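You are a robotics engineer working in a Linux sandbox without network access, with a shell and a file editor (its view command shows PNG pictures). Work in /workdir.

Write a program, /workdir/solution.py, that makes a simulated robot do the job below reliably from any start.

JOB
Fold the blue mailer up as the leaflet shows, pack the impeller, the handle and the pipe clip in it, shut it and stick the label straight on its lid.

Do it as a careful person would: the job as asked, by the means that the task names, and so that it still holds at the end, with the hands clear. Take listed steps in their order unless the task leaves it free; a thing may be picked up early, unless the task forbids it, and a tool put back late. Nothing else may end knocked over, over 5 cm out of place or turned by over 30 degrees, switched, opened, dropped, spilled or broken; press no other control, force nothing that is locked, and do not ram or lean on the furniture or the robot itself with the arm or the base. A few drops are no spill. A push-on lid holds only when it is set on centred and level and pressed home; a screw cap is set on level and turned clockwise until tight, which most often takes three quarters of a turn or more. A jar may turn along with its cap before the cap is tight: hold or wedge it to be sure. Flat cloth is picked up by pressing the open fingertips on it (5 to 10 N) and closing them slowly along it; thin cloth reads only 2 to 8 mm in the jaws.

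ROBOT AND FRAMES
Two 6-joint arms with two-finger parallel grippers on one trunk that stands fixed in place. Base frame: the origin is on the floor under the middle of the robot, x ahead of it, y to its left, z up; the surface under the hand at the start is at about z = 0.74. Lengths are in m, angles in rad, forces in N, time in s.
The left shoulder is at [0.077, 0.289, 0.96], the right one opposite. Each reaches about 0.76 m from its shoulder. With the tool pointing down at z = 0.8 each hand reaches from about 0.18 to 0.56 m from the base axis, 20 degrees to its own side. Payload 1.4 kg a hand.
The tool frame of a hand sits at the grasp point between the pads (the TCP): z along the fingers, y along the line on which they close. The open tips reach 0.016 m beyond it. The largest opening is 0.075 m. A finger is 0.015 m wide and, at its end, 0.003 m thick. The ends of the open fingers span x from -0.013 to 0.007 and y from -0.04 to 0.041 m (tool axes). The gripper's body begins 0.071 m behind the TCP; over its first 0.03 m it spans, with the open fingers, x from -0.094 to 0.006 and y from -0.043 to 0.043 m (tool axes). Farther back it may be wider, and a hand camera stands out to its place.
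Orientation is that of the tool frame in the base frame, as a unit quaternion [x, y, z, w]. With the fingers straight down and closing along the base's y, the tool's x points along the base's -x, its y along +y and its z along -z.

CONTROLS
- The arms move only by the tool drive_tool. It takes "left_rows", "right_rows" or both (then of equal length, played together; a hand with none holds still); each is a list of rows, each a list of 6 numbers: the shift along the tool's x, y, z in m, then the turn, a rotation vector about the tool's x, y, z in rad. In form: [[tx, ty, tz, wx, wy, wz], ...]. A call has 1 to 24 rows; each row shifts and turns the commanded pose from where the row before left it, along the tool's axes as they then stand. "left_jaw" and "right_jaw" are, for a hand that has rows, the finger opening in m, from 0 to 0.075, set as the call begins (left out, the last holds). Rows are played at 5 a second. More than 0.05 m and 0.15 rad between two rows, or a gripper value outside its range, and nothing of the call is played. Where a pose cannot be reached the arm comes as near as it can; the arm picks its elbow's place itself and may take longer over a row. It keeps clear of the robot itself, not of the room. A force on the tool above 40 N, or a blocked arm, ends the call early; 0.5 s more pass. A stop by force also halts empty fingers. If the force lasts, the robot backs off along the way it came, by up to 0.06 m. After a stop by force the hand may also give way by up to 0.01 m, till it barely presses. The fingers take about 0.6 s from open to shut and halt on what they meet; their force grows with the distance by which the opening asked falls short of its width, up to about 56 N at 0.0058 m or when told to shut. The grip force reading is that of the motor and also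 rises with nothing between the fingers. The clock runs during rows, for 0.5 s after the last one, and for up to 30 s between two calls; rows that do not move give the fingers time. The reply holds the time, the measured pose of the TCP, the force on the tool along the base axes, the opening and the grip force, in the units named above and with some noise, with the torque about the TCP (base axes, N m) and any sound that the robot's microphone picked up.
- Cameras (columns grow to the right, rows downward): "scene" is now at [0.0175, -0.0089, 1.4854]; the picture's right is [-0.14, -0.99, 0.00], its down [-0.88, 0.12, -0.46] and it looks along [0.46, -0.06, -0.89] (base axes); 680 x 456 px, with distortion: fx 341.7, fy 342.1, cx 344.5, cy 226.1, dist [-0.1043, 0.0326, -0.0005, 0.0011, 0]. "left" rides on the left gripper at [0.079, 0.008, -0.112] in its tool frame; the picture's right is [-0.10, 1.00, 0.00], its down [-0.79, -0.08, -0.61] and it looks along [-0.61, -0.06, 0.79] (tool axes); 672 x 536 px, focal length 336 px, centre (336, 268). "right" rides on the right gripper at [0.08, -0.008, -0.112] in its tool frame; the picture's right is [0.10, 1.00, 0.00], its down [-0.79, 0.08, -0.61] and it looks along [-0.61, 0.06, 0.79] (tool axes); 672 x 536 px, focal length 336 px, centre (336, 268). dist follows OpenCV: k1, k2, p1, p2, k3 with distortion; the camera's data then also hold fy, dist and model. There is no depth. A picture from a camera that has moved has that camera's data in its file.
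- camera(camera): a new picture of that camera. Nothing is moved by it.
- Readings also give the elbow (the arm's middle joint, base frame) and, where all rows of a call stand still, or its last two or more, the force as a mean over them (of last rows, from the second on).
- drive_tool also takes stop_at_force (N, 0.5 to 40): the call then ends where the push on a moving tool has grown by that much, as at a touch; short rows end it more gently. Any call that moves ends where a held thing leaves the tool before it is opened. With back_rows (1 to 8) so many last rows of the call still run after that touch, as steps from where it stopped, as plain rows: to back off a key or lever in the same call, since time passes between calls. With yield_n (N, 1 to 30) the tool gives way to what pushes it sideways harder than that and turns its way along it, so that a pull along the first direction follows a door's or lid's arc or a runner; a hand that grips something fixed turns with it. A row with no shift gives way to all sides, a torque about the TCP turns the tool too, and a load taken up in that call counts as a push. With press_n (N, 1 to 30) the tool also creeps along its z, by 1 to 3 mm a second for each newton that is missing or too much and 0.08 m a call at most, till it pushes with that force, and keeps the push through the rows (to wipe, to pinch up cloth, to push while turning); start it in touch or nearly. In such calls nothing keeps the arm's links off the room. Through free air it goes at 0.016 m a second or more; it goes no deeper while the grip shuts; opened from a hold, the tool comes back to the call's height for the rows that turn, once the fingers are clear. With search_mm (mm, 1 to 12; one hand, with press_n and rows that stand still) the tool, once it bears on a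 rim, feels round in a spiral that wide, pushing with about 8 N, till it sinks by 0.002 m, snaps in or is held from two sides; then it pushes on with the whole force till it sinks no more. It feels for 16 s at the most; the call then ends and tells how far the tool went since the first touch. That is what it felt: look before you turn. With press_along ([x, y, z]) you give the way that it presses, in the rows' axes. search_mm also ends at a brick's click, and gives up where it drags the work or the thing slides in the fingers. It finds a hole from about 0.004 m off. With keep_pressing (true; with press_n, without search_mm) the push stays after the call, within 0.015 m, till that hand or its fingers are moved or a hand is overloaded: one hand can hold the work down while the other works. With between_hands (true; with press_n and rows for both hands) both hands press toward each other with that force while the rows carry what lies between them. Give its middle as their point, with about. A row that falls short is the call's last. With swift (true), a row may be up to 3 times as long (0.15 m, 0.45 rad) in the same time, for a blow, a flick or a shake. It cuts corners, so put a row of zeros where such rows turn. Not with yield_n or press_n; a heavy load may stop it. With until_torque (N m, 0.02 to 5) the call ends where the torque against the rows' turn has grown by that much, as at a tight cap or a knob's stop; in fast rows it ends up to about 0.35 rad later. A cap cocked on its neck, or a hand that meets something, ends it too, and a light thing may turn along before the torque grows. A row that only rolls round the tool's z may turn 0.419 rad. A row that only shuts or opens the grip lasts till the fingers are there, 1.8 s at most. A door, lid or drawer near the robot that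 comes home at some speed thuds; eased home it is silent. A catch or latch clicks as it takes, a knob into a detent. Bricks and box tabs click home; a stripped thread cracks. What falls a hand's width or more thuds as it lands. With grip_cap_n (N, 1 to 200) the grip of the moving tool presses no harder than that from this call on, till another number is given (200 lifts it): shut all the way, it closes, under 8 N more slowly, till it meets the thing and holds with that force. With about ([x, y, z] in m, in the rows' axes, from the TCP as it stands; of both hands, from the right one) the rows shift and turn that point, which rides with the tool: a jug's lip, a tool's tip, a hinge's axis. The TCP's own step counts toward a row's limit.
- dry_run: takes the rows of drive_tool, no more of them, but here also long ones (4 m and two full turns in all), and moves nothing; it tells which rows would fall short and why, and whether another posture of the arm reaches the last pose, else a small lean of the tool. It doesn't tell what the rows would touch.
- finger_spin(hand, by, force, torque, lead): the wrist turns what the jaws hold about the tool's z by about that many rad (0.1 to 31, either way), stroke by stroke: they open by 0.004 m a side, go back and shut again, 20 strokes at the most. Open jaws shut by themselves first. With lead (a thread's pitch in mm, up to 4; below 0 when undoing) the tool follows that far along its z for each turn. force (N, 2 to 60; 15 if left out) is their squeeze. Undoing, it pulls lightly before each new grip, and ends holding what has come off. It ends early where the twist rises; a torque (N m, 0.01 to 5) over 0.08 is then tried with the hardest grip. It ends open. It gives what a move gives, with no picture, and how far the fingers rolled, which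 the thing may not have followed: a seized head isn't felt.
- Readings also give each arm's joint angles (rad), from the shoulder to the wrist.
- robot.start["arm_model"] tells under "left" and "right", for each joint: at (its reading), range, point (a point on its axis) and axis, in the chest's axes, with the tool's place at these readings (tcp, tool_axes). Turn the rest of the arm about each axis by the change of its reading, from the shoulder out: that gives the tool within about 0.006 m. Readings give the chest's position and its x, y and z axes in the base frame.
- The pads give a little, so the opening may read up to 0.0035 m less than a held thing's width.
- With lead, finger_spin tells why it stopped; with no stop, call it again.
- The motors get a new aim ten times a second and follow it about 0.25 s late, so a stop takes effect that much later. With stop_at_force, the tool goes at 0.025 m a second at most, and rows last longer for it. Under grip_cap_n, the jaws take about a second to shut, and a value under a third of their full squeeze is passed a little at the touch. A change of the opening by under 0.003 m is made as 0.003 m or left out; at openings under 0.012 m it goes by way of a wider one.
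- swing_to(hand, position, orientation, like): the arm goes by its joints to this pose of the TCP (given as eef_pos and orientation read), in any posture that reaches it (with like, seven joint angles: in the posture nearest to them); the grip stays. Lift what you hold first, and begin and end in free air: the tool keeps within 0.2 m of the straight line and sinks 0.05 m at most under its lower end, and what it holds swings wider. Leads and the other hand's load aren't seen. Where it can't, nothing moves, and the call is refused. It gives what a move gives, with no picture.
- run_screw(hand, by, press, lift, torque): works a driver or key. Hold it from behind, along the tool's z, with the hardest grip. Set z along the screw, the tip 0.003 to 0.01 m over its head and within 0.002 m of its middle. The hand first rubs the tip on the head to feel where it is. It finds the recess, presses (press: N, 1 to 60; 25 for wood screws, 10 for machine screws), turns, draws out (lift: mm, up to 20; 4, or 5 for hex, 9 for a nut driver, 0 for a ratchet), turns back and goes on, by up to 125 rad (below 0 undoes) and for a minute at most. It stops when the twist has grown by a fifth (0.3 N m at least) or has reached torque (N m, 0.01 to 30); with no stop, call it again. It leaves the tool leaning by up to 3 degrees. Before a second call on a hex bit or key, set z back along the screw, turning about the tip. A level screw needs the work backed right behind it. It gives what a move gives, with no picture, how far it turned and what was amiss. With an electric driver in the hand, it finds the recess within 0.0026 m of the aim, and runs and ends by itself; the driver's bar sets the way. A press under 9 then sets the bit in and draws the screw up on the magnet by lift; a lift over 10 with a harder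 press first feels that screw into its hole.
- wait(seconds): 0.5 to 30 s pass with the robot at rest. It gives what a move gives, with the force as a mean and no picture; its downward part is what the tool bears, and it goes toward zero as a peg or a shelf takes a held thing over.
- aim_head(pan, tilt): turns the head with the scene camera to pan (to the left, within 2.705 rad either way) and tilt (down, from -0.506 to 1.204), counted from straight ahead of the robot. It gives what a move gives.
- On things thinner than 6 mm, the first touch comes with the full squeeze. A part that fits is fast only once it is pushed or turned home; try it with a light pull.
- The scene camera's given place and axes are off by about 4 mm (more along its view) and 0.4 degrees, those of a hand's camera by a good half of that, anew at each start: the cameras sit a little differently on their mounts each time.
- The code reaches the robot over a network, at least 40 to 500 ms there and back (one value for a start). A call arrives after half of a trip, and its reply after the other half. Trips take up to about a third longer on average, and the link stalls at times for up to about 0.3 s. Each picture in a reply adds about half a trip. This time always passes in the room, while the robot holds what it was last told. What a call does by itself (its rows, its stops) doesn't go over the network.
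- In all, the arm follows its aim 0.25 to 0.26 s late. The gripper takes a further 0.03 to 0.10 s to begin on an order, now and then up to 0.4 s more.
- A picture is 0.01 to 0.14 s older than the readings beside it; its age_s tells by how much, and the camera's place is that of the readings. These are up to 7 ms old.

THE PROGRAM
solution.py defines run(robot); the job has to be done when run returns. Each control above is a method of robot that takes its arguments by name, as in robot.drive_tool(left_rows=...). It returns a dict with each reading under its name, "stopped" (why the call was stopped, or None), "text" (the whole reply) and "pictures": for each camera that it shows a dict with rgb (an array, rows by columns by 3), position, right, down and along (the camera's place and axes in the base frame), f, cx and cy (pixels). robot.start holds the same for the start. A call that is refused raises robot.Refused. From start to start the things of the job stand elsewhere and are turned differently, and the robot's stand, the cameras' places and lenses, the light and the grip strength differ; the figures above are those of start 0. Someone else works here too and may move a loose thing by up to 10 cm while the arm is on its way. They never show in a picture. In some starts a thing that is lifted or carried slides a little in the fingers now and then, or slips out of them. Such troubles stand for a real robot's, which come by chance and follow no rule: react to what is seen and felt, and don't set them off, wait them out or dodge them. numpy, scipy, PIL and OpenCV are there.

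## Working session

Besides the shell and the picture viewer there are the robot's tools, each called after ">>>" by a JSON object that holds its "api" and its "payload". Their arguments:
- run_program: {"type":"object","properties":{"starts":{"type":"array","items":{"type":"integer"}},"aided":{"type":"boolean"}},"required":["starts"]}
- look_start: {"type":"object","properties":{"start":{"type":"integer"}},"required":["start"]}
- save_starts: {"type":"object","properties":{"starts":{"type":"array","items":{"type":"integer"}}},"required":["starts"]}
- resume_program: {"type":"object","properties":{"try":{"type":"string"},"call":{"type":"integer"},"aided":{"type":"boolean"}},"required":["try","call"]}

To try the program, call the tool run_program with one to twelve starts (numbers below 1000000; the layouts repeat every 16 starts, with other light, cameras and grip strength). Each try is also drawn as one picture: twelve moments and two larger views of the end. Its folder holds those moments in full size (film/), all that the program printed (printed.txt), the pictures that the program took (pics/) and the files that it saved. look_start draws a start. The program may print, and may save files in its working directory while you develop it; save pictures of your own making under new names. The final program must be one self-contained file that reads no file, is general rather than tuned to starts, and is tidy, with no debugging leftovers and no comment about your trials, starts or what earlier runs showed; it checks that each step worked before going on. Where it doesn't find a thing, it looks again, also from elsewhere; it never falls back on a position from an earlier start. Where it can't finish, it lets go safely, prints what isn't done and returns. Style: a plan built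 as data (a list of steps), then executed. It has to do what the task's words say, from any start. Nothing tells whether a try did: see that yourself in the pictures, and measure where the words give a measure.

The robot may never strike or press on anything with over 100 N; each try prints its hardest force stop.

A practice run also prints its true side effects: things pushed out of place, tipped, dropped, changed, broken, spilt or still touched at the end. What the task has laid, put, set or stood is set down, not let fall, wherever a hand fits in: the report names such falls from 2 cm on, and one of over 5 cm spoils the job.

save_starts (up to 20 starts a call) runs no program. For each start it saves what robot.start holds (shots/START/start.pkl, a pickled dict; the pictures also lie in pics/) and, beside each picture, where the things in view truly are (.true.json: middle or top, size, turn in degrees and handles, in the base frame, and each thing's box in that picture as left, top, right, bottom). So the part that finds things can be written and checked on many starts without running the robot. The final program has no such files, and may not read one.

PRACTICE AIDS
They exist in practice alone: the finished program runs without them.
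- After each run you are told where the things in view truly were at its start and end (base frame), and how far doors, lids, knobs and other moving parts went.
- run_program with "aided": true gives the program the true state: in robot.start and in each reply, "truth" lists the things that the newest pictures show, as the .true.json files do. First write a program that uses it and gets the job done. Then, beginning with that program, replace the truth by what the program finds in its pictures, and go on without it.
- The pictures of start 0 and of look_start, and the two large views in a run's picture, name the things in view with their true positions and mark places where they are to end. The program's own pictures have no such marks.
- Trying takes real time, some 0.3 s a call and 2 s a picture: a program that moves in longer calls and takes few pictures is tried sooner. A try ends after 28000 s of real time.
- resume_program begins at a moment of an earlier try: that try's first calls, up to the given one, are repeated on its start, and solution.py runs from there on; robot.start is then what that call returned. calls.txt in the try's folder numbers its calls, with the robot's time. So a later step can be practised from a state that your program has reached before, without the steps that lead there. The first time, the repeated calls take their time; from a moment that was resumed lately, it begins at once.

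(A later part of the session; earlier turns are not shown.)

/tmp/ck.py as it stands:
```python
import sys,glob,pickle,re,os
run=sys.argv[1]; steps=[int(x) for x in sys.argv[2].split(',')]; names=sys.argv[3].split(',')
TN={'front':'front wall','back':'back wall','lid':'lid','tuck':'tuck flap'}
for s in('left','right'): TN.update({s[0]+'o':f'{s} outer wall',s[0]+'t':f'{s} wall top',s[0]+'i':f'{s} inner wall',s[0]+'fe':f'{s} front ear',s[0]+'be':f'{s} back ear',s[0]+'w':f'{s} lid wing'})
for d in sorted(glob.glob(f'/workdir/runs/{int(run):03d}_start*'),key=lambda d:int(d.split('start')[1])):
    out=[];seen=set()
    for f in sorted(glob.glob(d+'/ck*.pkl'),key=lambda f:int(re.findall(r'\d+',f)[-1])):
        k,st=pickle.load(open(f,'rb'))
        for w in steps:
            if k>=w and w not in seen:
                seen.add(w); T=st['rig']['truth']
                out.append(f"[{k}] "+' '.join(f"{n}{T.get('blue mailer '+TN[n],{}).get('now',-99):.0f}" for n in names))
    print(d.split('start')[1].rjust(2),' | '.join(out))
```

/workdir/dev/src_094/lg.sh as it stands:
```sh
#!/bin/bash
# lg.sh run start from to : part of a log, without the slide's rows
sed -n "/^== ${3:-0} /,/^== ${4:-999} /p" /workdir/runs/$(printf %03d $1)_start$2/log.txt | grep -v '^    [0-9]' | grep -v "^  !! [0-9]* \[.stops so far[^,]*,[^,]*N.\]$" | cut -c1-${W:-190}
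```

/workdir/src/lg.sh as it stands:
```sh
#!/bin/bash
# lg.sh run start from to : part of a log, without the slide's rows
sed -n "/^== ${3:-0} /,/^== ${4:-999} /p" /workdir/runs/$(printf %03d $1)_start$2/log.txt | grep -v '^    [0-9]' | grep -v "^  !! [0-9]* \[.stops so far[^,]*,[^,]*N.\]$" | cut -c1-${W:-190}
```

```bash
cd /workdir/src; cat z_dev.py; cat x/com.py
```

```text
# ---- dev harness
import pickle, traceback, zlib, base64, time
import builtins
LOG=open('log.txt','w')
def print(*a):
    builtins.print(*a,file=LOG,flush=True)
    if MOCK or str(a[0]).startswith(('EXC','END')): builtins.print(*a)
MOCK=False
np.set_printoptions(precision=1, suppress=True, linewidth=200)
TN={'front wall':'front','back wall':'back','lid':'lid','tuck flap':'tuck'}
for _s in HANDS: TN.update({f'{_s} outer wall':f'{_s} outer',f'{_s} wall top':f'{_s} top',f'{_s} inner wall':f'{_s} inner',f'{_s} front ear':f'{_s} front ear',f'{_s} back ear':f'{_s} back ear',f'{_s} lid wing':f'{_s} wing'})
def short(n): return ''.join(w[0] for w in n.split()) if ' ' in n else n
class DevRig(Rig):
    seed=False; clicks=0
    def __init__(s,robot):
        super().__init__(robot); s.truth={}; s.n=0; s.t=0; s.fresh={}; s.note(robot.start)
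    def note(s,r):
        s.t=r.get('t',s.t)
        if r.get('truth'): s.fresh={}
        for t in r.get('truth',[]):
            s.truth[t['name']]=t
            if t['name'][12:] in TN and 'now' in t: s.fresh[TN[t['name'][12:]]]=t['now']
        T={t['name']:t for t in r.get('truth',[])}
        if T and 'blue mailer' not in T and 'blue mailer lid' in T and abs(T['blue mailer lid'].get('now',0)-90)<5 and 'blue mailer front wall' in T:
            c,f=(np.array(T['blue mailer '+n]['centre']) for n in('lid','front wall')); s.truth['blue mailer']=dict(centre=c,yaw=round(np.arctan2(*(c-f)[1::-1])/DEG)-90,tilt=0)
        x=[l for l in r['text'].split('\n') if l and not l.startswith(('left_','right_','chest','head','t:','taken')) and 'joints allow' not in l and 'stops so far' not in l]
        if x or r['stopped']: print('  !!',s.n,str(x)[:170])
    def call(s,control,**a):
        r=super().call(control,**a); s.n+=1; s.note(r)
        if control=='camera': s.pic=r['pictures'][a['camera']]
        return r
    def state(rig): return dict(arms={h:rig.arms[h].__dict__ for h in HANDS},mailer={n:v for n,v in rig.mailer.__dict__.items() if n!='arms'},things={t.name:t.pose for t in (*rig.parts.values(),rig.label)},pinch=getattr(rig,'pinch',None) and rig.pinch.__dict__,rig={n:v for n,v in rig.__dict__.items() if n not in('robot','pic','arms','mailer','parts','label','pinch')})
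    def reseed(s,pos=False):
        m=s.truth['blue mailer']; k=s.mailer
        d=np.r_[m['centre'][:2],(m['yaw']+90)*DEG]-k.x[:3]
        if pos or np.abs(d[:2]).max()>0.012 or abs(d[2])>3*DEG: k.x[:3]+=d; k.shaken(4,1.5)
        for n,a in s.fresh.items(): k.expect(n,a,1.5)
    def picture(s,c,*h):
        if s.seed: s.reseed()
        v=super().picture(c,*h); s.view=None
        pickle.dump((c,s.pic,s.state(),s.fresh),open(f'look{s.n:03d}.pkl','wb'))
        return v
    def look(s,c,*h):
        n=s.n+1
        try: super().look(c,*h)
        finally:
            j,a,k,m=s.odd
            if j>0.012 or a<0.87 or k<0.55*m: print(f'  look{n} {c} {k}/{m} jump {j*1e3:.0f} agree {a:.2f}')
    def measure(s,name,likely,*a):
        r=super().measure(name,likely,*a); s.show(f"  measure {name} likely {likely:.0f} -> {'None' if r is None else '%.1f+-%.1f'%(r,s.mailer.doubt(name))} true {s.fresh.get(name,'?')}"); return r
    def show(s,tag,*hs):
        o=f'{tag} #{s.n} '
        for h in hs: o+=f"{h[0]}:{s.where(h)} F{np.round(s.arms[h].force@s.mailer.frame[:3,:3]).astype(int)} j{s.arms[h].jaw*1000:.1f}/{getattr(s.arms[h],'squeeze',0):.0f} "
        m=s.truth.get('blue mailer')
        b=m and (round(m['centre'][0]*500),round(m['centre'][1]*500),m['yaw'],m['tilt'],*np.round(s.mailer.x[:2]*300))
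        if m and b!=s.__dict__.get('lastbox'): s.lastbox=b; o+=f"box({m['centre'][0]*1000:.0f},{m['centre'][1]*1000:.0f},{m['yaw']+90:.0f}{',t%d'%m['tilt'] if m['tilt'] else ''}) "+f"e({s.mailer.x[0]*1e3-m['centre'][0]*1e3:.0f},{s.mailer.x[1]*1e3-m['centre'][1]*1e3:.0f},{s.mailer.x[2]/DEG-m['yaw']-90:.0f}) "
        said=s.__dict__.setdefault('said',{}); new={n:a for n,a in sorted(s.fresh.items()) if abs(a-said.get(n,0))>1.5}; said.update(new)
        o+=' '.join(f'{short(n)}={a:.0f}' for n,a in new.items())
        print(o)
def restore(st,robot=None):
    rig=DevRig.__new__(DevRig); rig.robot=robot
    rig.arms={h:Arm.__new__(Arm) for h in HANDS}; rig.mailer=Tracker.__new__(Tracker)
    for h in HANDS: rig.arms[h].__dict__.update(st['arms'][h]); rig.arms[h].limits[2,0]=STRAIGHT_ELBOW
    rig.taken_from=rig.pinch=None; rig.mailer.holder=None; rig.mailer.laden={'base'} if st['rig'].get('stage',0)>34 else set(); rig.mailer.settled=set(st['rig'].get('locked',()))|{n for n in CREASES if 'ear' in n and st['mailer']['x'][ANGLE[n]]>80*DEG}; rig.home=(*st['mailer']['x'][:2],st['mailer']['x'][2]/DEG); rig.mailer.__dict__.update(st['mailer'],arms=rig.arms); rig.parts,rig.label=make_parts(),make_label(); rig.__dict__.update(st['rig'])
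    for t in (*rig.parts.values(),rig.label): t.pose=st.get('things',{}).get(t.name)
    if st.get('pinch'): rig.pinch=Pinch.__new__(Pinch); rig.pinch.__dict__.update(st['pinch'])
    rig.mailer.seen_at={h:v if type(v) is tuple else (v,rig.arms[h].load) for h,v in rig.mailer.seen_at.items()}; return rig
class Stop(BaseException): pass
def stop(rig): raise Stop
def run(robot):
    global recover
    k0=0
    if RESUME:
        opts=[(*pickle.loads(zlib.decompress(base64.b64decode(b))),k) for b,k in RESUME]
        k0,st,k=min(opts,key=lambda o:abs(o[1]['rig']['t']-robot.start['t'])); rig=restore(st,robot); k0=k0 if k is None else k
    else: rig=DevRig(robot)
    if type(robot).__name__=='Mock': robot.attach(rig)
    skip=[k0]; rig.stage=k0
    def wrap(k,f):
        def step(rig,*a):
            if k<skip[0]: return
            skip[0]=0; rig.stage=k; rig.step=f.__name__
            print('==',k,f.__name__,*[x for x in a if len(str(x))<12],f'@{rig.n} t={rig.t:.0f}',*[f'{h[0]}-res {(m.sent-m.q-m.load)*1e3}' for h,m in rig.arms.items() if np.abs(m.sent-m.q-m.load).max()>0.042])
            pickle.dump((k,rig.state()),open(f'ck{rig.n}.pkl','wb'))
            try: f(rig,*a)
            except Trouble as e:
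                print('EXC',k,f'@{rig.n}',str(e)[:110],[f.name for f in traceback.extract_tb(e.__traceback__)][1:4]); raise
        return step
    count=iter(range(999)); plan=[(aim,[(wrap(next(count),f),*a) for f,*a in steps]) for aim,steps in DEV]
    try: carry_out(rig,plan)
    except Stop: pass
    except Exception as e: print('EXC',repr(e),[(f.name,f.lineno) for f in traceback.extract_tb(e.__traceback__)][1:])
    print('END',rig.stage,rig.n)
def upto(name,nth=0,extra=()):
    "PLAN cut before the nth step of that name"
    out=[]
    for aim,steps in PLAN:
        for i,(f,*a) in enumerate(steps):
            if f.__name__==name:
                if nth==0: return out+[(aim,steps[:i]+list(extra)+[(stop,)])]
                nth-=1
        out.append((aim,steps))
def _lab(s):
    t=s.truth['label']; m=s.truth['blue mailer']; p=carry(inverse(pose((*m['centre'][:2],TABLE),about('z',m['yaw']+90))),np.array(t['centre']))*1e3
    return f"L{p.round()} yaw{t['yaw']-m['yaw']:.0f} t{t['tilt']} z{t.get('foot_top_z')} f{s.truth.get('label feeder',{}).get('centre')}"
DevRig.lab=_lab
def _part(s,p):
    p=s.parts[p] if type(p) is str else p; s.last=p.name
    t=s.truth[p.name]; c=np.array(t['centre']); m=s.truth['blue mailer']; b=carry(inverse(pose((*m['centre'][:2],TABLE),about('z',m['yaw']+90))),c)*1e3
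    return f"T{(b if abs(b[1])<100 else c*1e3).round()} y{t['yaw']:.0f} t{t['tilt']} "+(f"e{(p.pose[:2,3]-c[:2])*1e3}" if p.pose is not None else '')
DevRig.part=_part
```

```bash
cd /workdir; for r in 097 099 100; do python3 /tmp/ck.py $r 14,15,16,17,18,19,20 back,lid,lw 2>&1 | sed 's/back/b/g; s/lid/l/g; s/lw/w/g'| head -14; done
```

```text
96 [14] b70 l-1 w6 | [15] b88 l1 w6 | [16] b72 l1 w6 | [17] b72 l1 w6 | [18] b88 l2 w6 | [19] b84 l1 w6 | [20] b85 l1 w6
97 [14] b67 l-1 w6 | [15] b84 l1 w6 | [16] b67 l1 w6 | [17] b67 l1 w6 | [18] b85 l1 w6 | [19] b82 l1 w6 | [20] b84 l1 w6
98 [14] b69 l4 w7 | [15] b87 l5 w7 | [16] b74 l5 w7 | [17] b74 l5 w7 | [18] b88 l6 w7 | [19] b85 l5 w8 | [20] b85 l5 w8
101 [14] b66 l-1 w6 | [15] b85 l1 w6 | [16] b72 l1 w6 | [17] b72 l1 w6 | [18] b86 l2 w6 | [19] b85 l1 w6 | [20] b86 l1 w6
102 [14] b65 l-1 w7 | [15] b84 l1 w7 | [16] b69 l1 w7 | [17] b69 l1 w7 | [18] b85 l1 w7 | [19] b82 l1 w7 | [20] b85 l1 w7
104 [14] b69 l-1 w7 | [15] b88 l1 w7 | [16] b71 l1 w7 | [17] b71 l1 w7 | [18] b88 l2 w7 | [19] b87 l1 w7 | [20] b87 l1 w7
105 [14] b69 l-1 w7 | [15] b86 l1 w7 | [16] b72 l1 w7 | [17] b72 l1 w7 | [18] b87 l2 w7 | [19] b83 l1 w7 | [20] b85 l1 w7
106 [14] b65 l-1 w6 | [15] b84 l1 w6 | [16] b68 l1 w6 | [17] b68 l1 w6 | [18] b85 l1 w6 | [19] b84 l1 w6 | [20] b84 l1 w6
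108 [14] b70 l-1 w6 | [15] b88 l1 w6 | [16] b73 l1 w6 | [17] b74 l1 w6 | [18] b89 l2 w6 | [19] b85 l1 w6 | [20] b85 l1 w6
109 [14] b71 l-1 w6 | [15] b88 l1 w6 | [16] b70 l1 w6 | [17] b70 l1 w6 | [18] b89 l2 w6 | [19] b85 l1 w6 | [20] b86 l1 w6
110 [14] b65 l-1 w7 | [15] b84 l1 w7 | [16] b71 l1 w7 | [17] b71 l1 w7 | [18] b85 l1 w7 | [19] b82 l1 w7 | [20] b84 l1 w7
111 [14] b71 l5 w6 | [15] b88 l6 w6 | [16] b75 l6 w6 | [17] b76 l6 w6 | [18] b89 l7 w6 | [19] b86 l7 w6 | [20] b86 l7 w6
112 [14] b70 l-1 w6 | [15] b88 l1 w6 | [16] b73 l1 w6 | [17] b73 l1 w6 | [18] b88 l2 w6 | [19] b86 l1 w6 | [20] b86 l1 w6
113 
114 [14] b72 l-1 w7 | [15] b89 l1 w7 | [16] b77 l1 w7 | [17] b77 l1 w7 | [18] b90 l2 w7 | [19] b86 l1 w7 | [20] b86 l1 w7
115 [14] b70 l-1 w6 | [15] b88 l1 w6 | [16] b72 l1 w6 | [17] b72 l1 w6 | [18] b89 l2 w6 | [19] b88 l1 w6 | [20] b88 l1 w6
116 [14] b70 l-1 w5 | [15] b88 l1 w5 | [16] b76 l1 w5 | [17] b76 l1 w5 | [18] b89 l2 w5 | [19] b87 l1 w5 | [20] b87 l1 w5
117 
118 [14] b68 l-1 w7 | [15] b86 l1 w7 | [16] b70 l1 w7 | [17] b70 l1 w7 | [18] b86 l2 w7 | [19] b84 l1 w7 | [20] b86 l1 w7
119 [14] b70 l-1 w6 | [15] b88 l1 w6 | [16] b70 l1 w6 | [17] b70 l1 w6 | [18] b89 l2 w6 | [19] b86 l1 w6 | [20] b86 l1 w6
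120 [14] b68 l-1 w7 | [15] b86 l1 w7 | [16] b70 l1 w7 | [17] b70 l1 w7 | [18] b87 l2 w7 | [19] b85 l1 w7 | [20] b86 l1 w7
121 [14] b71 l-1 w7 | [15] b88 l1 w7 | [16] b66 l1 w7 | [17] b66 l1 w7 | [18] b89 l2 w7 | [19] b88 l1 w7 | [20] b88 l1 w7
122 [14] b66 l-1 w6 | [15] b84 l1 w6 | [16] b70 l1 w6 | [17] b70 l1 w6 | [18] b84 l1 w6 | [19] b83 l1 w6 | [20] b84 l1 w6
123 [14] b65 l-1 w6 | [15] b84 l1 w6 | [16] b72 l1 w6 | [17] b72 l1 w6 | [18] b85 l1 w6 | [19] b83 l1 w6 | [20] b86 l1 w6
124 [14] b68 l-1 w6 | [15] b85 l1 w6 | [16] b72 l1 w6 | [17] b72 l1 w6 | [18] b86 l2 w6 | [19] b84 l1 w6 | [20] b85 l1 w6
125 [14] b65 l-1 w6 | [15] b83 l1 w6 | [16] b66 l1 w6 | [17] b66 l1 w6 | [18] b83 l1 w6 | [19] b81 l1 w6 | [20] b84 l1 w6
126 [14] b69 l8 w7 | [15] b88 l9 w7 | [16] b65 l9 w7 | [17] b65 l9 w7 | [18] b88 l10 w7 | [19] b84 l10 w7 | [20] b86 l10 w7
127 [14] b76 l-1 w6 | [15] b92 l1 w6 | [16] b78 l1 w6 | [17] b78 l0 w6 | [18] b92 l3 w6 | [19] b87 l3 w6 | [20] b87 l3 w6
128 [14] b71 l-1 w6 | [15] b89 l1 w6 | [16] b65 l1 w6 | [17] b66 l1 w6 | [18] b89 l2 w6 | [19] b86 l0 w8 | [20] b86 l0 w8
129 [14] b68 l-1 w6 | [15] b85 l1 w6 | [16] b30 l1 w7 | [17] b30 l1 w7
130 [14] b67 l-1 w6 | [15] b86 l1 w6 | [16] b73 l1 w6 | [17] b73 l1 w6 | [18] b87 l2 w6 | [19] b84 l1 w6 | [20] b85 l1 w6
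131 [14] b70 l-1 w6 | [15] b88 l1 w6 | [16] b72 l1 w6 | [17] b73 l1 w6 | [18] b88 l2 w6 | [19] b87 l1 w6 | [20] b87 l1 w6
132 [14] b66 l12 w6 | [15] b87 l14 w6 | [16] b72 l14 w6 | [17] b72 l14 w6 | [18] b87 l14 w6 | [19] b69 l11 w25 | [20] b82 l15 w18
133 [14] b70 l-1 w5 | [15] b88 l1 w5 | [16] b58 l1 w5 | [17] b58 l1 w5 | [18] b81 l1 w5 | [19] b68 l1 w5 | [20] b77 l1 w-2
134 [14] b68 l-1 w6 | [15] b86 l1 w6 | [16] b70 l1 w6 | [17] b71 l1 w6 | [18] b86 l2 w6 | [19] b84 l1 w6 | [20] b86 l1 w6
135 [14] b74 l-1 w7 | [15] b66 l-1 w7 | [16] b70 l-0 w7 | [17] b70 l-0 w7 | [18] b90 l2 w7 | [19] b79 l1 w7 | [20] b80 l1 w7
```

```bash
cd /workdir/runs/100_start133; cat ../../src/sh.py; ls pics | sed -n 1,400p | grep -v json | tr '\n' ' ' | cut -c1-2500; echo; sed -n 290,315p calls.txt | cut -c1-220
```

```text
#!/usr/bin/env python3
"sh.py run[:start] cols scale n...: montage of looks with the model's outline as it was before (red) and after (green) a refit"
import sys,glob,pickle,cv2,numpy as np
sys.path.insert(0,'/workdir'); import solution as S
r,_,st=sys.argv[1].partition(':')
d=glob.glob(f'/workdir/runs/{int(r):03d}_start{st or "*"}')[0]; cols=int(sys.argv[2]); sc=float(sys.argv[3]); ims=[]
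for n in sys.argv[4:]:
    plain=n.endswith('p'); n=int(n.rstrip('p')); c,pic,st,fresh=pickle.load(open(f'{d}/look{n:03d}.pkl','rb')); k=S.restore(st).mailer
    v=S.View(c,pic); k.prepare(v); im=cv2.resize(np.asarray(pic['rgb'])[:,:,::-1],None,fx=sc,fy=sc,interpolation=cv2.INTER_AREA if sc<1 else cv2.INTER_CUBIC)
    if not plain:
        for p in k.outline(v)[2]: cv2.circle(im,tuple(map(int,(p+0.5)*sc)),0,(0,0,255),-1)
        k.update(v)
        for p in k.outline(v)[2]: cv2.circle(im,tuple(map(int,(p+0.5)*sc)),1,(0,255,0),-1)
    if c!='scene': im=im[::-1,::-1].copy()
    cv2.putText(im,f'{n} {c}',(3,14),0,0.5,(0,255,255),1); ims.append(im)
H=max(i.shape[0] for i in ims);W=max(i.shape[1] for i in ims)
g=np.zeros((H*((len(ims)+cols-1)//cols),W*cols,3),np.uint8)
for k,i in enumerate(ims): g[k//cols*H:k//cols*H+i.shape[0],k%cols*W:k%cols*W+i.shape[1]]=i
cv2.imwrite('/tmp/m.png',g)
000_left.png 000_right.png 000_scene.png 005_scene.png 006_scene.png 007_scene.png 008_scene.png 009_scene.png 010_scene.png 014_left.png 017_left.png 026_left.png 035_left.png 038_left.png 042_left.png 046_left.png 052_left.png 061_left.png 065_left.png 070_left.png 074_left.png 081_left.png 090_left.png 094_left.png 099_scene.png 101_left.png 102_scene.png 108_right.png 125_scene.png 127_left.png 133_right.png 150_scene.png 153_right.png 162_left.png 176_left.png 189_left.png 194_left.png 196_left.png 198_left.png 202_scene.png 205_left.png 220_right.png 245_scene.png 251_left.png 255_left.png 259_left.png 260_scene.png 264_scene.png 266_left.png 271_right.png 287_scene.png 292_right.png 294_right.png 297_right.png 302_right.png 305_right.png 308_scene.png 311_scene.png 314_right.png 320_right.png 321_scene.png 324_left.png 333_scene.png 336_left.png 353_left.png 354_scene.png 357_left.png 374_left.png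 378_left.png 388_scene.png 391_left.png 398_left.png 403_left.png 405_left.png 407_left.png 409_left.png 421_scene.png 423_left.png 424_scene.png 428_right.png 433_scene.png 436_right.png 442_right.png 443_scene.png 446_left.png 455_scene.png 458_left.png 467_scene.png 470_left.png 473_left.png 475_left.png 477_left.png 479_left.png 483_left.png 485_left.png 487_left.png 489_left.png 491_left.png 495_left.png 498_left.png 503_left.png 506_left.png 510_left.png 513_left.png 516_left.png 520_left.png 531_scene.png 533_left.png 536_right.png 542_right.png 548_right.png 549_scene.png 552_scene.png 555_scene.png 558_right.png 559_scene.png 564_scene.png 567_right.png 573_right.png 574_scene.png 575_scene.png 578_left.png 586_scene.png 589_left.png 597_scene.png 600_left.png 603_left.png 605_left.png 607_left.png 609_left.png 620_scene.png 622_left.png 626_right.png 633_right.png 639_right.png 640_scene.png 643_scene.png 646_right.png 647_scene.png 652_scene.png 655_right.png 661_right.png 662_scene.png 665_left.png 674_scene.png 677_left.png 685_scene.png 688_left.png 691_left.png 693_left.png 695_left.png 699_left.png 

290 593.8 s drive_tool
291 597.0 s drive_tool
292 597.2 s camera
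293 600.6 s drive_tool
294 601.8 s drive_tool
295 602.0 s camera
296 604.7 s drive_tool
297 605.8 s drive_tool
298 607.8 s drive_tool
299 609.7 s drive_tool
300 611.7 s drive_tool
301 613.6 s drive_tool
302 615.8 s drive_tool
303 618.1 s drive_tool
304 620.0 s drive_tool
305 622.4 s drive_tool
306 624.9 s drive_tool
307 631.6 s wait
308 635.2 s drive_tool
309 637.3 s drive_tool
310 642.5 s drive_tool
311 642.7 s camera
312 643.4 s camera
313 647.0 s drive_tool
314 648.2 s drive_tool
315 648.4 s camera
```

```bash
cd /workdir/src; W=200 ./lg.sh 100 129 13 20 | head -40; grep -h "arc 1[345]" ../runs/{097,099,100}_start*/log.txt | grep "lbe=" | cut -c1-170
```

```text
== 13 hold_front right @265 t=626
held #275 r:[-57.4 -26.7  36.7] F[-3 -4  9] j2.3/53 box(413,73,-1) e(16,-1,0) front=86
== 14 right_back left @275 t=643
  arc 103 now 103 b-0 shift[2.3 0.  1.4] #283 l:[ 26.6  59.  201.1] F[ 0  1 -2] j0.0/38 back=100 lid=1
  measure back likely 86 -> 85.6+-1.0 true 85.1 #286 back=85
== 15 fold_ear left back @286 t=672
  arc 145 now 149 b-1 shift[ 4.5  1.3 -0.6] #302 l:[34.9 57.  24.3] F[-5  1  3] j0.0/38 box(413,72,-2) e(16,0,1) back=22 lbe=111
  measure left back ear likely 86 -> None true 58.4 #308 box(413,72,-2) e(17,-0,1) back=30 lbe=58 rbe=-3
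== 16 fold_ear left front @308 t=727
  arc 148 now 147 b-1 shift[ 2.3 -0.  -0.8] #322 l:[-34.2  58.2  38.1] F[-3  1  1] j0.0/38 lfe=144
  measure left front ear likely 84 -> 87.5+-1.0 true 86.5 #327 lfe=86
== 17 right_back left @327 t=775
  look331 left 13/52 jump 2 agree 0.88
  !! 332 ['left hand out of reach, approached as far as the arm can: row 1 (row 1: joint 5 at its end (1 is at the shoulder); short by 0.017 m and 0.017 rad)']
EXC 17 @332 a pose is out of reach ['right_back', 'behind_lid', 'move']
Trouble in folding the left side wall: a pose is out of reach.
stock front86/53.5 back-12/? lid-0/? tuck-1/? lo0/0.5 lt-1/0.1 li-1/0.0 lfe87/86.4 lbe86/? lw9/? ro-2/? rt0/? ri0/0.0 rfe2/1.0 rbe-6/? rw0/? #342 box(424,71,1,t35) e(65,5,1) front=54
  check 1 0 825 825 0.82 #348 back=35
  look347 right 91/210 jump 57 agree 0.99
Trouble in folding the left side wall: the fingers have missed the front wall.
stock front52/? back28/? lid12/? tuck-3/? lo-2/0.4 lt1/0.1 li2/0.0 lfe86/86.4 lbe85/58.4 lw10/? ro-2/? rt1/? ri1/0.0 rfe1/? rbe-1/? rw3/? #366 box(412,71,1) e(20,-2,0) 
== 10 step_back @366 t=895 l-res [-20.3 -72.9  71.3 -33.5 -18.9   1.6] r-res [ 137.9   -4.1 -136.2  151.3  207.   108.3]
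back #369 
== 11 move_on @369 t=898 l-res [-19.7 -67.2  88.2 -52.4 -18.9 -23. ] r-res [ 138.6   -4.  -136.8  150.7  207.2  108.2]
== 12 raise_front right @369 t=898 l-res [-19.7 -67.2  88.2 -52.4 -18.9 -23. ] r-res [ 138.6   -4.  -136.8  150.7  207.2  108.2]
== 13 hold_front right @369 t=898 l-res [-19.7 -67.2  88.2 -52.4 -18.9 -23. ] r-res [ 138.6   -4.  -136.8  150.7  207.2  108.2]
EXC 13 @375 the fingers have missed the front wall ['hold_front']
Trouble in folding the left side wall: the fingers have missed the front wall.
stock front53/? back34/? lid4/? tuck-2/? lo-1/0.4 lt2/0.1 li2/0.0 lfe86/86.4 lbe85/58.4 lw9/? ro-1/? rt1/? ri1/0.0 rfe1/? rbe-3/? rw1/? #390 
== 10 step_back @390 t=961 l-res [-23.  -68.3  66.  -25.6 -19.1  -2.2] r-res [ 134.5   -0.7 -140.   153.5  205.2  102.9]
back #393 
== 11 move_on @393 t=964 l-res [-14.2 -70.8  83.1 -55.4  -3.7  -5.4] r-res [ 135.5    0.4 -141.5  153.9  205.8  102.7]
== 12 raise_front right @393 t=964 l-res [-14.2 -70.8  83.1 -55.4  -3.7  -5.4] r-res [ 135.5    0.4 -141.5  153.9  205.8  102.7]
== 13 hold_front right @393 t=964 l-res [-14.2 -70.8  83.1 -55.4  -3.7  -5.4] r-res [ 135.5    0.4 -141.5  153.9  205.8  102.7]
EXC 13 @399 the fingers have missed the front wall ['hold_front']
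Trouble in folding the left side wall: the fingers have missed the front wall.
Not done: folding the left side wall; folding the right side wall; setting the box ready; packing the impeller; packing the handle; packing the pipe clip; folding the tuck flap and the right wing; fol
END 13 405
  arc 148 now 150 b-1 shift[-2.1 -2.   1.8] #297 l:[35.4 56.6 24.5] F[-4  1  2] j0.0/38 box(418,69,1) e(-2,2,-1) back=72 lbe=145
  arc 145 now 147 b-1 shift[-2.6 -1.9 -1.6] #315 l:[34.3 58.3 24.5] F[-3  2  3] j0.0/44 back=69 lbe=137
  arc 148 now 150 b-2 shift[-6.4 -1.5 -4. ] #346 l:[34.6 57.2 23. ] F[-4  1  3] j0.0/43 back=71 lbe=142
  arc 147 now 148 b-1 shift[-0.4 -1.7 -1.1] #278 l:[33.4 57.5 23.3] F[-5  2  3] j0.0/36 back=73 lbe=136
  arc 148 now 149 b-1 shift[-4.3 -2.3 -2.9] #409 l:[36.6 57.  25.3] F[-4  2  3] j0.0/44 back=71 lbe=134
  arc 157 now 158 b-0 shift[-3.2 -2.7 -2.3] #425 l:[45.9 53.3 27.2] F[-3  0  3] j0.0/44 back=68 lbe=148
  arc 144 now 149 b-4 shift[-5.2 -0.8  0.4] #327 l:[35.2 59.5 24.7] F[-4  1  4] j0.0/41 box(428,71,-2) e(4,7,0) back=73 lbe=138
  arc 148 now 148 b1 shift[-7.9 -2.5 -5.6] #325 l:[31.5 55.8 22. ] F[-4  2  3] j0.0/42 back=70 lbe=139
  arc 148 now 148 b1 shift[-0.9 -0.2 -0.1] #409 l:[33.3 55.9 24. ] F[-3  2  3] j0.0/36 back=71 lbe=137
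  arc 148 now 149 b-1 shift[-4.4 -2.5 -0.1] #468 l:[33.3 57.4 22.3] F[-4  0  3] j0.0/42 back=75 lbe=139
  arc 144 now 147 b-1 shift[-4.2 -3.  -1.2] #321 l:[32.8 57.6 23.4] F[-4  1  3] j0.0/41 back=72 lbe=137
  arc 144 now 149 b-2 shift[-6.  -1.8 -3.2] #292 l:[35.9 58.4 25.9] F[-2  2  2] j0.0/38 back=67 lbe=138
  arc 148 now 149 b-1 shift[-4.8 -0.5 -4.6] #314 l:[33.6 57.2 22.5] F[-4  1  3] j0.0/41 box(416,72,0) e(6,0,-0) back=74 lbe=141
  arc 148 now 148 b-0 shift[-5.9 -2.  -2.4] #340 l:[32.6 56.8 21.3] F[-5  1  4] j0.0/40 back=73 lbe=142
  arc 147 now 147 b0 shift[-2.1 -1.6 -1.7] #335 l:[31.4 57.2 21. ] F[-4  2  2] j0.0/40 back=77 lbe=140
  arc 148 now 152 b-1 shift[-7.2 -1.2 -4.5] #322 l:[35.  56.2 22.5] F[-3  1  3] j0.0/41 back=72 lbe=153
  arc 148 now 148 b1 shift[ 1.1 -1.3 -0.8] #358 l:[31.7 55.7 21.3] F[-3  1  4] j0.0/38 box(431,78,-1) e(-0,-2,1) back=76 lbe=142
  arc 145 now 150 b-2 shift[-5.8 -1.6 -0.6] #297 l:[35.5 57.6 24.5] F[-3  2  4] j0.0/43 back=70 lbe=140
  arc 146 now 152 b-3 shift[-8.5 -1.7 -3.3] #348 l:[36.4 57.1 24. ] F[-3  1  3] j0.0/41 back=70 lbe=142
  arc 148 now 150 b-1 shift[-4.6 -1.2 -1. ] #324 l:[34.5 56.4 23. ] F[-4  0  3] j0.0/43 back=70 lbe=142
  arc 134 now 147 b-10 shift[-4.1 -1.9 -2.5] #289 l:[39.2 64.7 29.7] F[-4  2  3] j0.0/36 back=69 lbe=125
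  arc 155 now 156 b0 shift[-9.3 -1.5 -8.6] #307 l:[44.7 53.3 27.7] F[-5  1  3] j0.0/36 back=66 lbe=151
  arc 148 now 148 b-1 shift[-5.6 -2.  -0.9] #326 l:[34.5 57.4 23.6] F[-4  2  3] j0.0/44 back=70 lbe=140
  arc 148 now 149 b-0 shift[-4.  -2.3 -2.9] #312 l:[34.3 56.5 23.7] F[-3  2  4] j0.0/39 box(408,64,0) e(-1,1,-0) back=72 lbe=142
  arc 148 now 147 b0 shift[-7.6 -0.6 -3.2] #330 l:[32.3 57.2 21.4] F[-4  1  2] j0.0/40 back=72 lbe=142
  arc 146 now 148 b-1 shift[-4.  -1.4 -2.5] #310 l:[35.4 57.9 25.3] F[-3  1  4] j0.0/42 back=66 lbe=139
  arc 145 now 150 b-2 shift[-9.6 -1.8 -5.6] #319 l:[36.5 57.7 27. ] F[-3  2  4] j0.0/37 box(422,86,0) e(14,-5,-1) back=62 lbe=139
  arc 148 now 150 b-0 shift[-9.9 -2.1 -5.3] #442 l:[32.  56.2 20. ] F[-4  2  3] j0.0/42 back=79 lbe=138
  arc 144 now 148 b-2 shift[-5.4 -2.7 -0. ] #333 l:[33.  58.1 22. ] F[-2  2  3] j0.0/40 box(435,75,-1) e(-2,-0,0) back=72 lbe=136
  arc 156 now 159 b-0 shift[-8.2  0.2 -2.1] #349 l:[45.  52.9 25.9] F[-4  2  3] j0.0/40 back=65 lbe=156
  arc 145 now 149 b-1 shift[ 4.5  1.3 -0.6] #302 l:[34.9 57.  24.3] F[-5  1  3] j0.0/38 box(413,72,-2) e(16,0,1) back=22 lbe=111
  arc 148 now 149 b-1 shift[-5.1 -2.  -5.2] #334 l:[33.9 56.9 23.1] F[-4  1  3] j0.0/41 box(418,77,0) e(7,0,-0) back=73 lbe=139
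  arc 148 now 148 b0 shift[-3.8 -0.9 -0.9] #381 l:[32.3 56.7 21.9] F[-4  3  3] j0.0/40 box(434,75,1) e(-8,-3,-0) back=72 lbe=148
  arc 148 now 148 b-0 shift[-0.5 -1.   1.8] #336 l:[31.9 56.8 21.5] F[-4  2  3] j0.0/38 box(415,65,-1) e(0,-1,0) back=72 lbe=144
  arc 136 now 148 b8 shift[ 14.5   9.9 -11.9] #306 l:[27.8 51.  36.5] F[-8 -2  6] j0.0/38 box(438,59,-3) e(-10,6,1) back=44 lbe=120
  arc 144 now 147 b-3 shift[-5.8 -1.8 -1.2] #304 l:[34.7 59.1 22.9] F[-3  1  3] j0.0/43 back=70 lbe=139
  arc 146 now 148 b-2 shift[-2.3  6.4 -7.8] #373 l:[35.  58.4 25.1] F[-3  1  2] j0.0/40 box(428,62,-3) e(6,3,2) back=77 lbe=3 lo=-0
  arc 156 now 156 b1 shift[-2.3 -2.8 -3.6] #393 l:[41.  52.8 25.5] F[-4  2  2] j0.0/40 box(428,63,-3) e(7,2,0) back=70 lbe=150
```

```bash
cd /workdir/src; sed -n 1,91p a_geom.py | grep -n "def aim" -A14; cat c_model.py; cat mock.py
```

```text
62:def aim(hand, heading=0, lean=0, side=0):
63-    """Tool axes, mirrored for the left hand. At zero the fingers point down and close along y.
64-
65-    heading turns the hand inward, lean points the fingers along the heading, side points them
66-    across it (inward at heading 0). Degrees."""
67-    s = -SIGN[hand]
68-    return about("z", s * heading) @ about("x", s * side) @ about("y", -lean) @ np.diag([-1.0, 1, -1])
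69-
70-
71-def between(a, b, step, swing):
72-    """Poses from a (left out) to b, at most step metres and swing radians apart."""
73-    shift, spin = b[:3, 3] - a[:3, 3], turn_of(a[:3, :3].T @ b[:3, :3])
74-    n = int(max(1, np.ceil(np.linalg.norm(shift) / step), np.ceil(np.linalg.norm(spin) / swing)))
75-    return [pose(a[:3, 3] + shift * k / n, a[:3, :3] @ turn(spin * k / n)) for k in range(1, n + 1)]
76-
# ---------------------------------------------------------------- the mailer

CARD = 3 * MM
LID_TOP = 69.5


def die_line():
    """Each panel of the flat blank: parent, a point and the axis of its crease, outline.

    Millimetres; x runs from the front wall to the lid, y to the left. The outline begins with the
    crease to the parent."""
    panels = {
        "base": (None, None, None, [(-56.5, -88.4), (56.5, -88.4), (56.5, 88.4), (-56.5, 88.4)]),
        "front": ("base", (-56.5, 0), (0, 1), [(-56.5, -85), (-56.5, 85), (-124, 85), (-124, -85)]),
        "back": ("base", (56.5, 0), (0, -1), [(56.5, 85), (56.5, -85), (124.5, -85), (124.5, 85)]),
        "lid": ("back", (124.5, 0), (0, -1), [(124.5, 77.5), (124.5, -77.5), (234.3, -77.5), (234.3, 77.5)]),
        "tuck": ("lid", (234.3, 0), (0, -1), [(234.3, 72.6), (234.3, -72.6), (276, -72.6), (290, -66.7),
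                                              (295.8, -52.6), (295.8, 52.6), (290, 66.7), (276, 72.6)]),
    }
    ear = [(60, 85), (121, 85), (121, 111), (106, 137), (60, 137)]
    sided = {
        "outer": ("base", [(-58, 88.4), (58, 88.4), (58, 156.5), (-58, 156.5)]),
        "top": ("{} outer", [(-54, 156.5), (54, 156.5), (54, 163.2), (-54, 163.2)]),
        "inner": ("{} top", [(-53.7, 163.2), (53.7, 163.2), (51, 228.5), (-51, 228.5)]),
        "front ear": ("front", [(-x, y) for x, y in ear]),
        "back ear": ("back", ear),
        "wing": ("lid", [(126, 77.5), (226.6, 77.5), (207, 135.7), (172, 135.7), (153, 122), (137, 102)]),
    }
    for side, s in SIGN.items():
        for name, (parent, outline) in sided.items():
            panels[f"{side} {name}"] = (parent.format(side), (0, s * outline[0][1]), (s, 0),
                                        [(x, s * y) for x, y in outline])
    return panels


class Panel:
    def __init__(self, name, parent, point, axis, outline):
        self.name, self.parent = name, parent
        if parent:
            self.point, self.axis = np.r_[point, 0] * MM, np.r_[axis, 0.0]
        self.corners = np.c_[outline, np.zeros(len(outline))] * MM
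        sides = np.roll(self.corners, -1, 0) - self.corners
        self.normals = np.cross(sides, (0, 0, 1)) / np.linalg.norm(sides, axis=1)[:, None]
        self.normals *= np.sign((self.corners[0] - self.corners.mean(0)) @ self.normals[0])
        self.reach = (self.normals * self.corners).sum(1)
        rim = []
        for k, (corner, side) in enumerate(zip(self.corners, sides)):
            n = max(1, int(np.linalg.norm(side) / 0.004))
            rim += [(*(corner + side * (i + 0.5) / n), *self.normals[k]) for i in range(n)]
        self.rim = np.array(rim)


PANELS = {name: Panel(name, *data) for name, data in die_line().items()}
CREASES = list(PANELS)[1:]


def rim_points():
    """Points along all outlines: place, outward normal, panel, whether the card is cut there."""
    rim = np.vstack([p.rim for p in PANELS.values()])
    owner = np.concatenate([np.full(len(p.rim), k) for k, p in enumerate(PANELS.values())])
    beyond = rim[:, :3] + rim[:, 3:] * 0.5 * MM
    cut = ~np.any([(beyond @ p.normals.T < p.reach).all(1) for p in PANELS.values()], 0)
    keep = ~((rim[:, 0] < -0.12) & (np.abs(rim[:, 1]) < 0.013))
    keep &= ~((np.abs(rim[:, 1]) > 0.228) & (np.abs(np.abs(rim[:, 0]) - 0.029) < 0.012))
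    return rim[keep, :3], rim[keep, 3:], owner[keep], cut[keep]


def hangs_on(name, crease):
    return name is not None and (name == crease or hangs_on(PANELS[name].parent, crease))


RIM, RIM_OUT, RIM_PANEL, RIM_CUT = rim_points()
RIM_MOVED = np.array([[hangs_on(name, crease) for crease in CREASES] for name in PANELS])[RIM_PANEL]


def panel_poses(frame, angles):
    poses = {"base": frame @ pose((0, 0, CARD / 2))}
    for name, angle in zip(CREASES, angles):
        panel = PANELS[name]
        poses[name] = poses[panel.parent] @ pivot(panel.point, panel.axis * angle)
    return poses


def first_hit(poses, eye, points):
    """Where the rays from the eye through the points first meet the card (1 is at the point)."""
    nearest = np.full(len(points), np.inf)
    for name, m in poses.items():
        panel, origin, rays = PANELS[name], (eye - m[:3, 3]) @ m[:3, :3], (points - eye) @ m[:3, :3]
        t = (np.copysign(CARD / 2, origin[2]) - origin[2]) / (rays[:, 2] + 1e-12)
        inside = ((origin + t[:, None] * rays) @ panel.normals.T < panel.reach).all(1) & (t > 0)
        nearest = np.where(inside, np.minimum(nearest, t), nearest)
    return nearest


"kinematic stand-in for the robot: catches exceptions, unreachable poses and keep-clear hits. usage: mock.py start"
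import sys,os,pickle,json,glob,io,contextlib
sys.path[:0]=['/workdir','/workdir/dev']; os.chdir('/workdir/dev'); import geo
os.makedirs('/tmp/mock',exist_ok=True); os.chdir('/tmp/mock')
import solution as S, numpy as np
S.MOCK=True
import g2; os.chdir('/tmp/mock')
S.fit_sheet=lambda v,p,o,s:(p,float(v.name=="left" or M0.jaw["right"]>0.005))
def _reloc(t,*a):
    if t.x[:2].any(): return 1
    m=M0.rig.truth['blue mailer']; t.x[:3]=*m['centre'][:2],((m['yaw']+270)%360-180)*S.DEG; return 1
S.Tracker.relocate=_reloc; S.Tracker.agreement=lambda t,v:1
S.Tracker.update=lambda t,v:(np.arange(200),np.ones(200,bool))
def _search(t,v,c,r,least=0):
    if t.pose is None: T=M0.rig.truth[t.name]; lab=t.name=='label'; t.pose=S.pose(T['centre'],S.about('z',T['yaw']+90*lab))@S.pose((-0.0455*lab,0,0))
    t.score=1; M0.was[t.name]=S.on_table(t); return True
S.Thing.search=_search
_sd=S.set_down
def set_down(rig,end):
    part=rig.parts[rig.last]; part.pose=end@S.inverse(M0.at)@M0.was[part.name]; _sd(rig,end)
S.set_down=set_down
S.Tracker.surprise=lambda t,v:(-1,0,0)
S.Tracker.find=lambda t,v,n,lo,hi:(t.expect(n,t.angle(n),0.5),99)[1]
class Mock:
    class Refused(Exception): pass
    def __init__(s,n):
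        s.start=pickle.load(open(f'/workdir/shots/{n}/start.pkl','rb')); t={}
        for f in glob.glob(f'/workdir/shots/{n}/pics/*.true.json'):
            j=json.load(open(f)); t.update({x['name']:x for x in(j if isinstance(j,list) else j['things'])})
        s.start['truth']=list(t.values()); s.said=set()
        s.X={h:S.inverse(S.Arm(h,s.start).chain(S.Arm(h,s.start).q)[0])@S.View(h,s.start['pictures'][h]).told for h in S.HANDS}
    def attach(s,rig):
        s.rig=rig; rig.seed=False; s.q={h:a.q for h,a in rig.arms.items()}; s.jaw={h:a.jaw for h,a in rig.arms.items()}
        cm=S.Arm.commands
        def commands(arm,path,forces,*x):
            q=arm.wanted; out=cm(arm,path,forces,*x); o=rig.arms[S.OTHER[arm.hand]]; B=geo.full(o.hand,o.goal,o.wanted,o.jaw)
            for M,qc in list(zip(path,out))[::2]+[(path[-1],out[-1])]:
                C=geo.full(arm.hand,arm.chain(qc)[0]@S.TIP,qc,arm.jaw); Bc=geo.full(o.hand,o.chain(o.sent)[0]@S.TIP,o.sent,o.jaw)
                q=arm.solve(M,q); M0=M; M=arm.chain(q+arm.offset)[0]@S.TIP; bent=np.linalg.norm(S.turn_of(M0[:3,:3].T@M[:3,:3]))/S.DEG; A=geo.full(arm.hand,M,q,arm.jaw); l=geo.hand(arm.hand,arm.jaw)[1]; n=len(l)
                fr=rig.mailer.poses; hc=g2.handclear(arm.hand,M,s.jaw[arm.hand] if s.nj is None else s.nj,fr); hc.pop('plate'); hc.pop('table'); hc.update({'L'+k:d.min() for k,d in g2.pd(fr,A[n:]).items()})
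                for k,v,lim in(*[(k,v,0.003) for k,v in hc.items()],('cplate',geo.plate(C[:n,:3]).min(),0.010),('clink',(geo.plate(C[n:,:3])-C[n:,3]).min(),0.018),('carm',geo.armarm(C[::2],Bc[::2]),0.015),('plate',geo.plate(A[:n,:3]).min(),0.008),('arm',geo.armarm(A[::2],B[::2]),0.015),('feeder',(S.to_feeder(rig,A[:,:3])-A[:,3]).min() if rig.label.pose is not None and rig.step!='take_label' else 1,0.012),('table',A[:n][l>1,2].min()-0.74,0.008),('bent',-bent/1000,-0.001)):
                    if v<lim: s.warn(rig,arm.hand,k,v,M)
            return out
        S.Arm.commands=commands; mv=S.Rig.move
        def move(r,h,*a,**k):
            s.nj=k['jaw']/1000 if k.get('jaw') is not None else None; return mv(r,h,*a,**k)
        S.Rig.move=move
    nj=None; W={}; was={}
    def warn(s,rig,h,k,v,M):
        key=(rig.stage,h,k); p=S.carry(S.inverse(rig.mailer.frame),M[:3,3])*1e3; w=s.W.setdefault(key,[9,None,rig.n,rig.n]); w[3]=rig.n
        if v<w[0]: w[:2]=v,p
    def reply(s):
        r=dict(stopped=None,text='',t=0)
        for h,a in s.rig.arms.items():
            q=np.zeros(7); q[S.JOINTS]=s.q[h]; r.update({h+'_joint angles':q,h+'_eef_pos':a.chain(s.q[h])[0][:3,3],h+'_force':[0,0,0],h+'_gripper_width':0.009 if abs(s.jaw[h]-0.007)<1e-6 else max(s.jaw[h],0.002),h+'_grasp_force':33})
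        return r
    def drive_tool(s,**k):
        for h in S.HANDS:
            if h+'_rows' in k:
                R=np.array(k[h+'_rows']); assert len(R)<=24 and np.linalg.norm(R[:,:3],axis=1).max()<0.05 and np.linalg.norm(R[:,3:],axis=1).max()<0.15
                s.q[h]=s.rig.arms[h].wanted; s.jaw[h]=k.get(h+'_jaw',s.jaw[h])
        if k.get('grip_cap_n')==22:
            s.at=s.rig.arms['left'].goal; s.jaw['left']=S.HANDLING[s.rig.last].width/1e3
        r=s.reply()
        if abs(k.get('left_jaw',0)-0.013)<1e-9 or abs(k.get('right_jaw',0)-0.013)<1e-9: r['text']='heard: click, click'
        return r
    def swing_to(s,**k): return s.reply()
    def wait(s,seconds): return s.reply()
    def aim_head(s,pan,tilt): return s.reply()
    def camera(s,camera):
        p=dict(s.start['pictures'][camera]); p['rgb']=p['rgb']*0+120
        if camera in S.HANDS:
            M=s.rig.arms[camera].chain(s.q[camera])[0]@s.X[camera]; p.update(position=M[:3,3],right=M[:3,0],down=M[:3,1],along=M[:3,2])
        return dict(stopped=None,text='',pictures={camera:p})
o=io.StringIO()
M0=Mock(int(sys.argv[1]))
with contextlib.redirect_stdout(o): S.run(M0)
for l in o.getvalue().split('\n'):
    if l.startswith(('EXC','stroke')) or len(sys.argv)>2: print(l)
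    elif l.startswith('=='):
        k=int(l.split()[1]); w=[f"{h[0]}:{n} {v[0]*1e3:.0f}@{v[2]}-{v[3]}({v[1][0]:.0f},{v[1][1]:.0f},{v[1][2]:.0f})" for (st,h,n),v in Mock.W.items() if st==k and(len(sys.argv)<2 or os.environ.get('ALL') or n in('cplate','clink','carm','plate','arm','bent','table','feeder'))]
        if w or os.environ.get('V'): print(l.split(' t=')[0][:50],*w)
```

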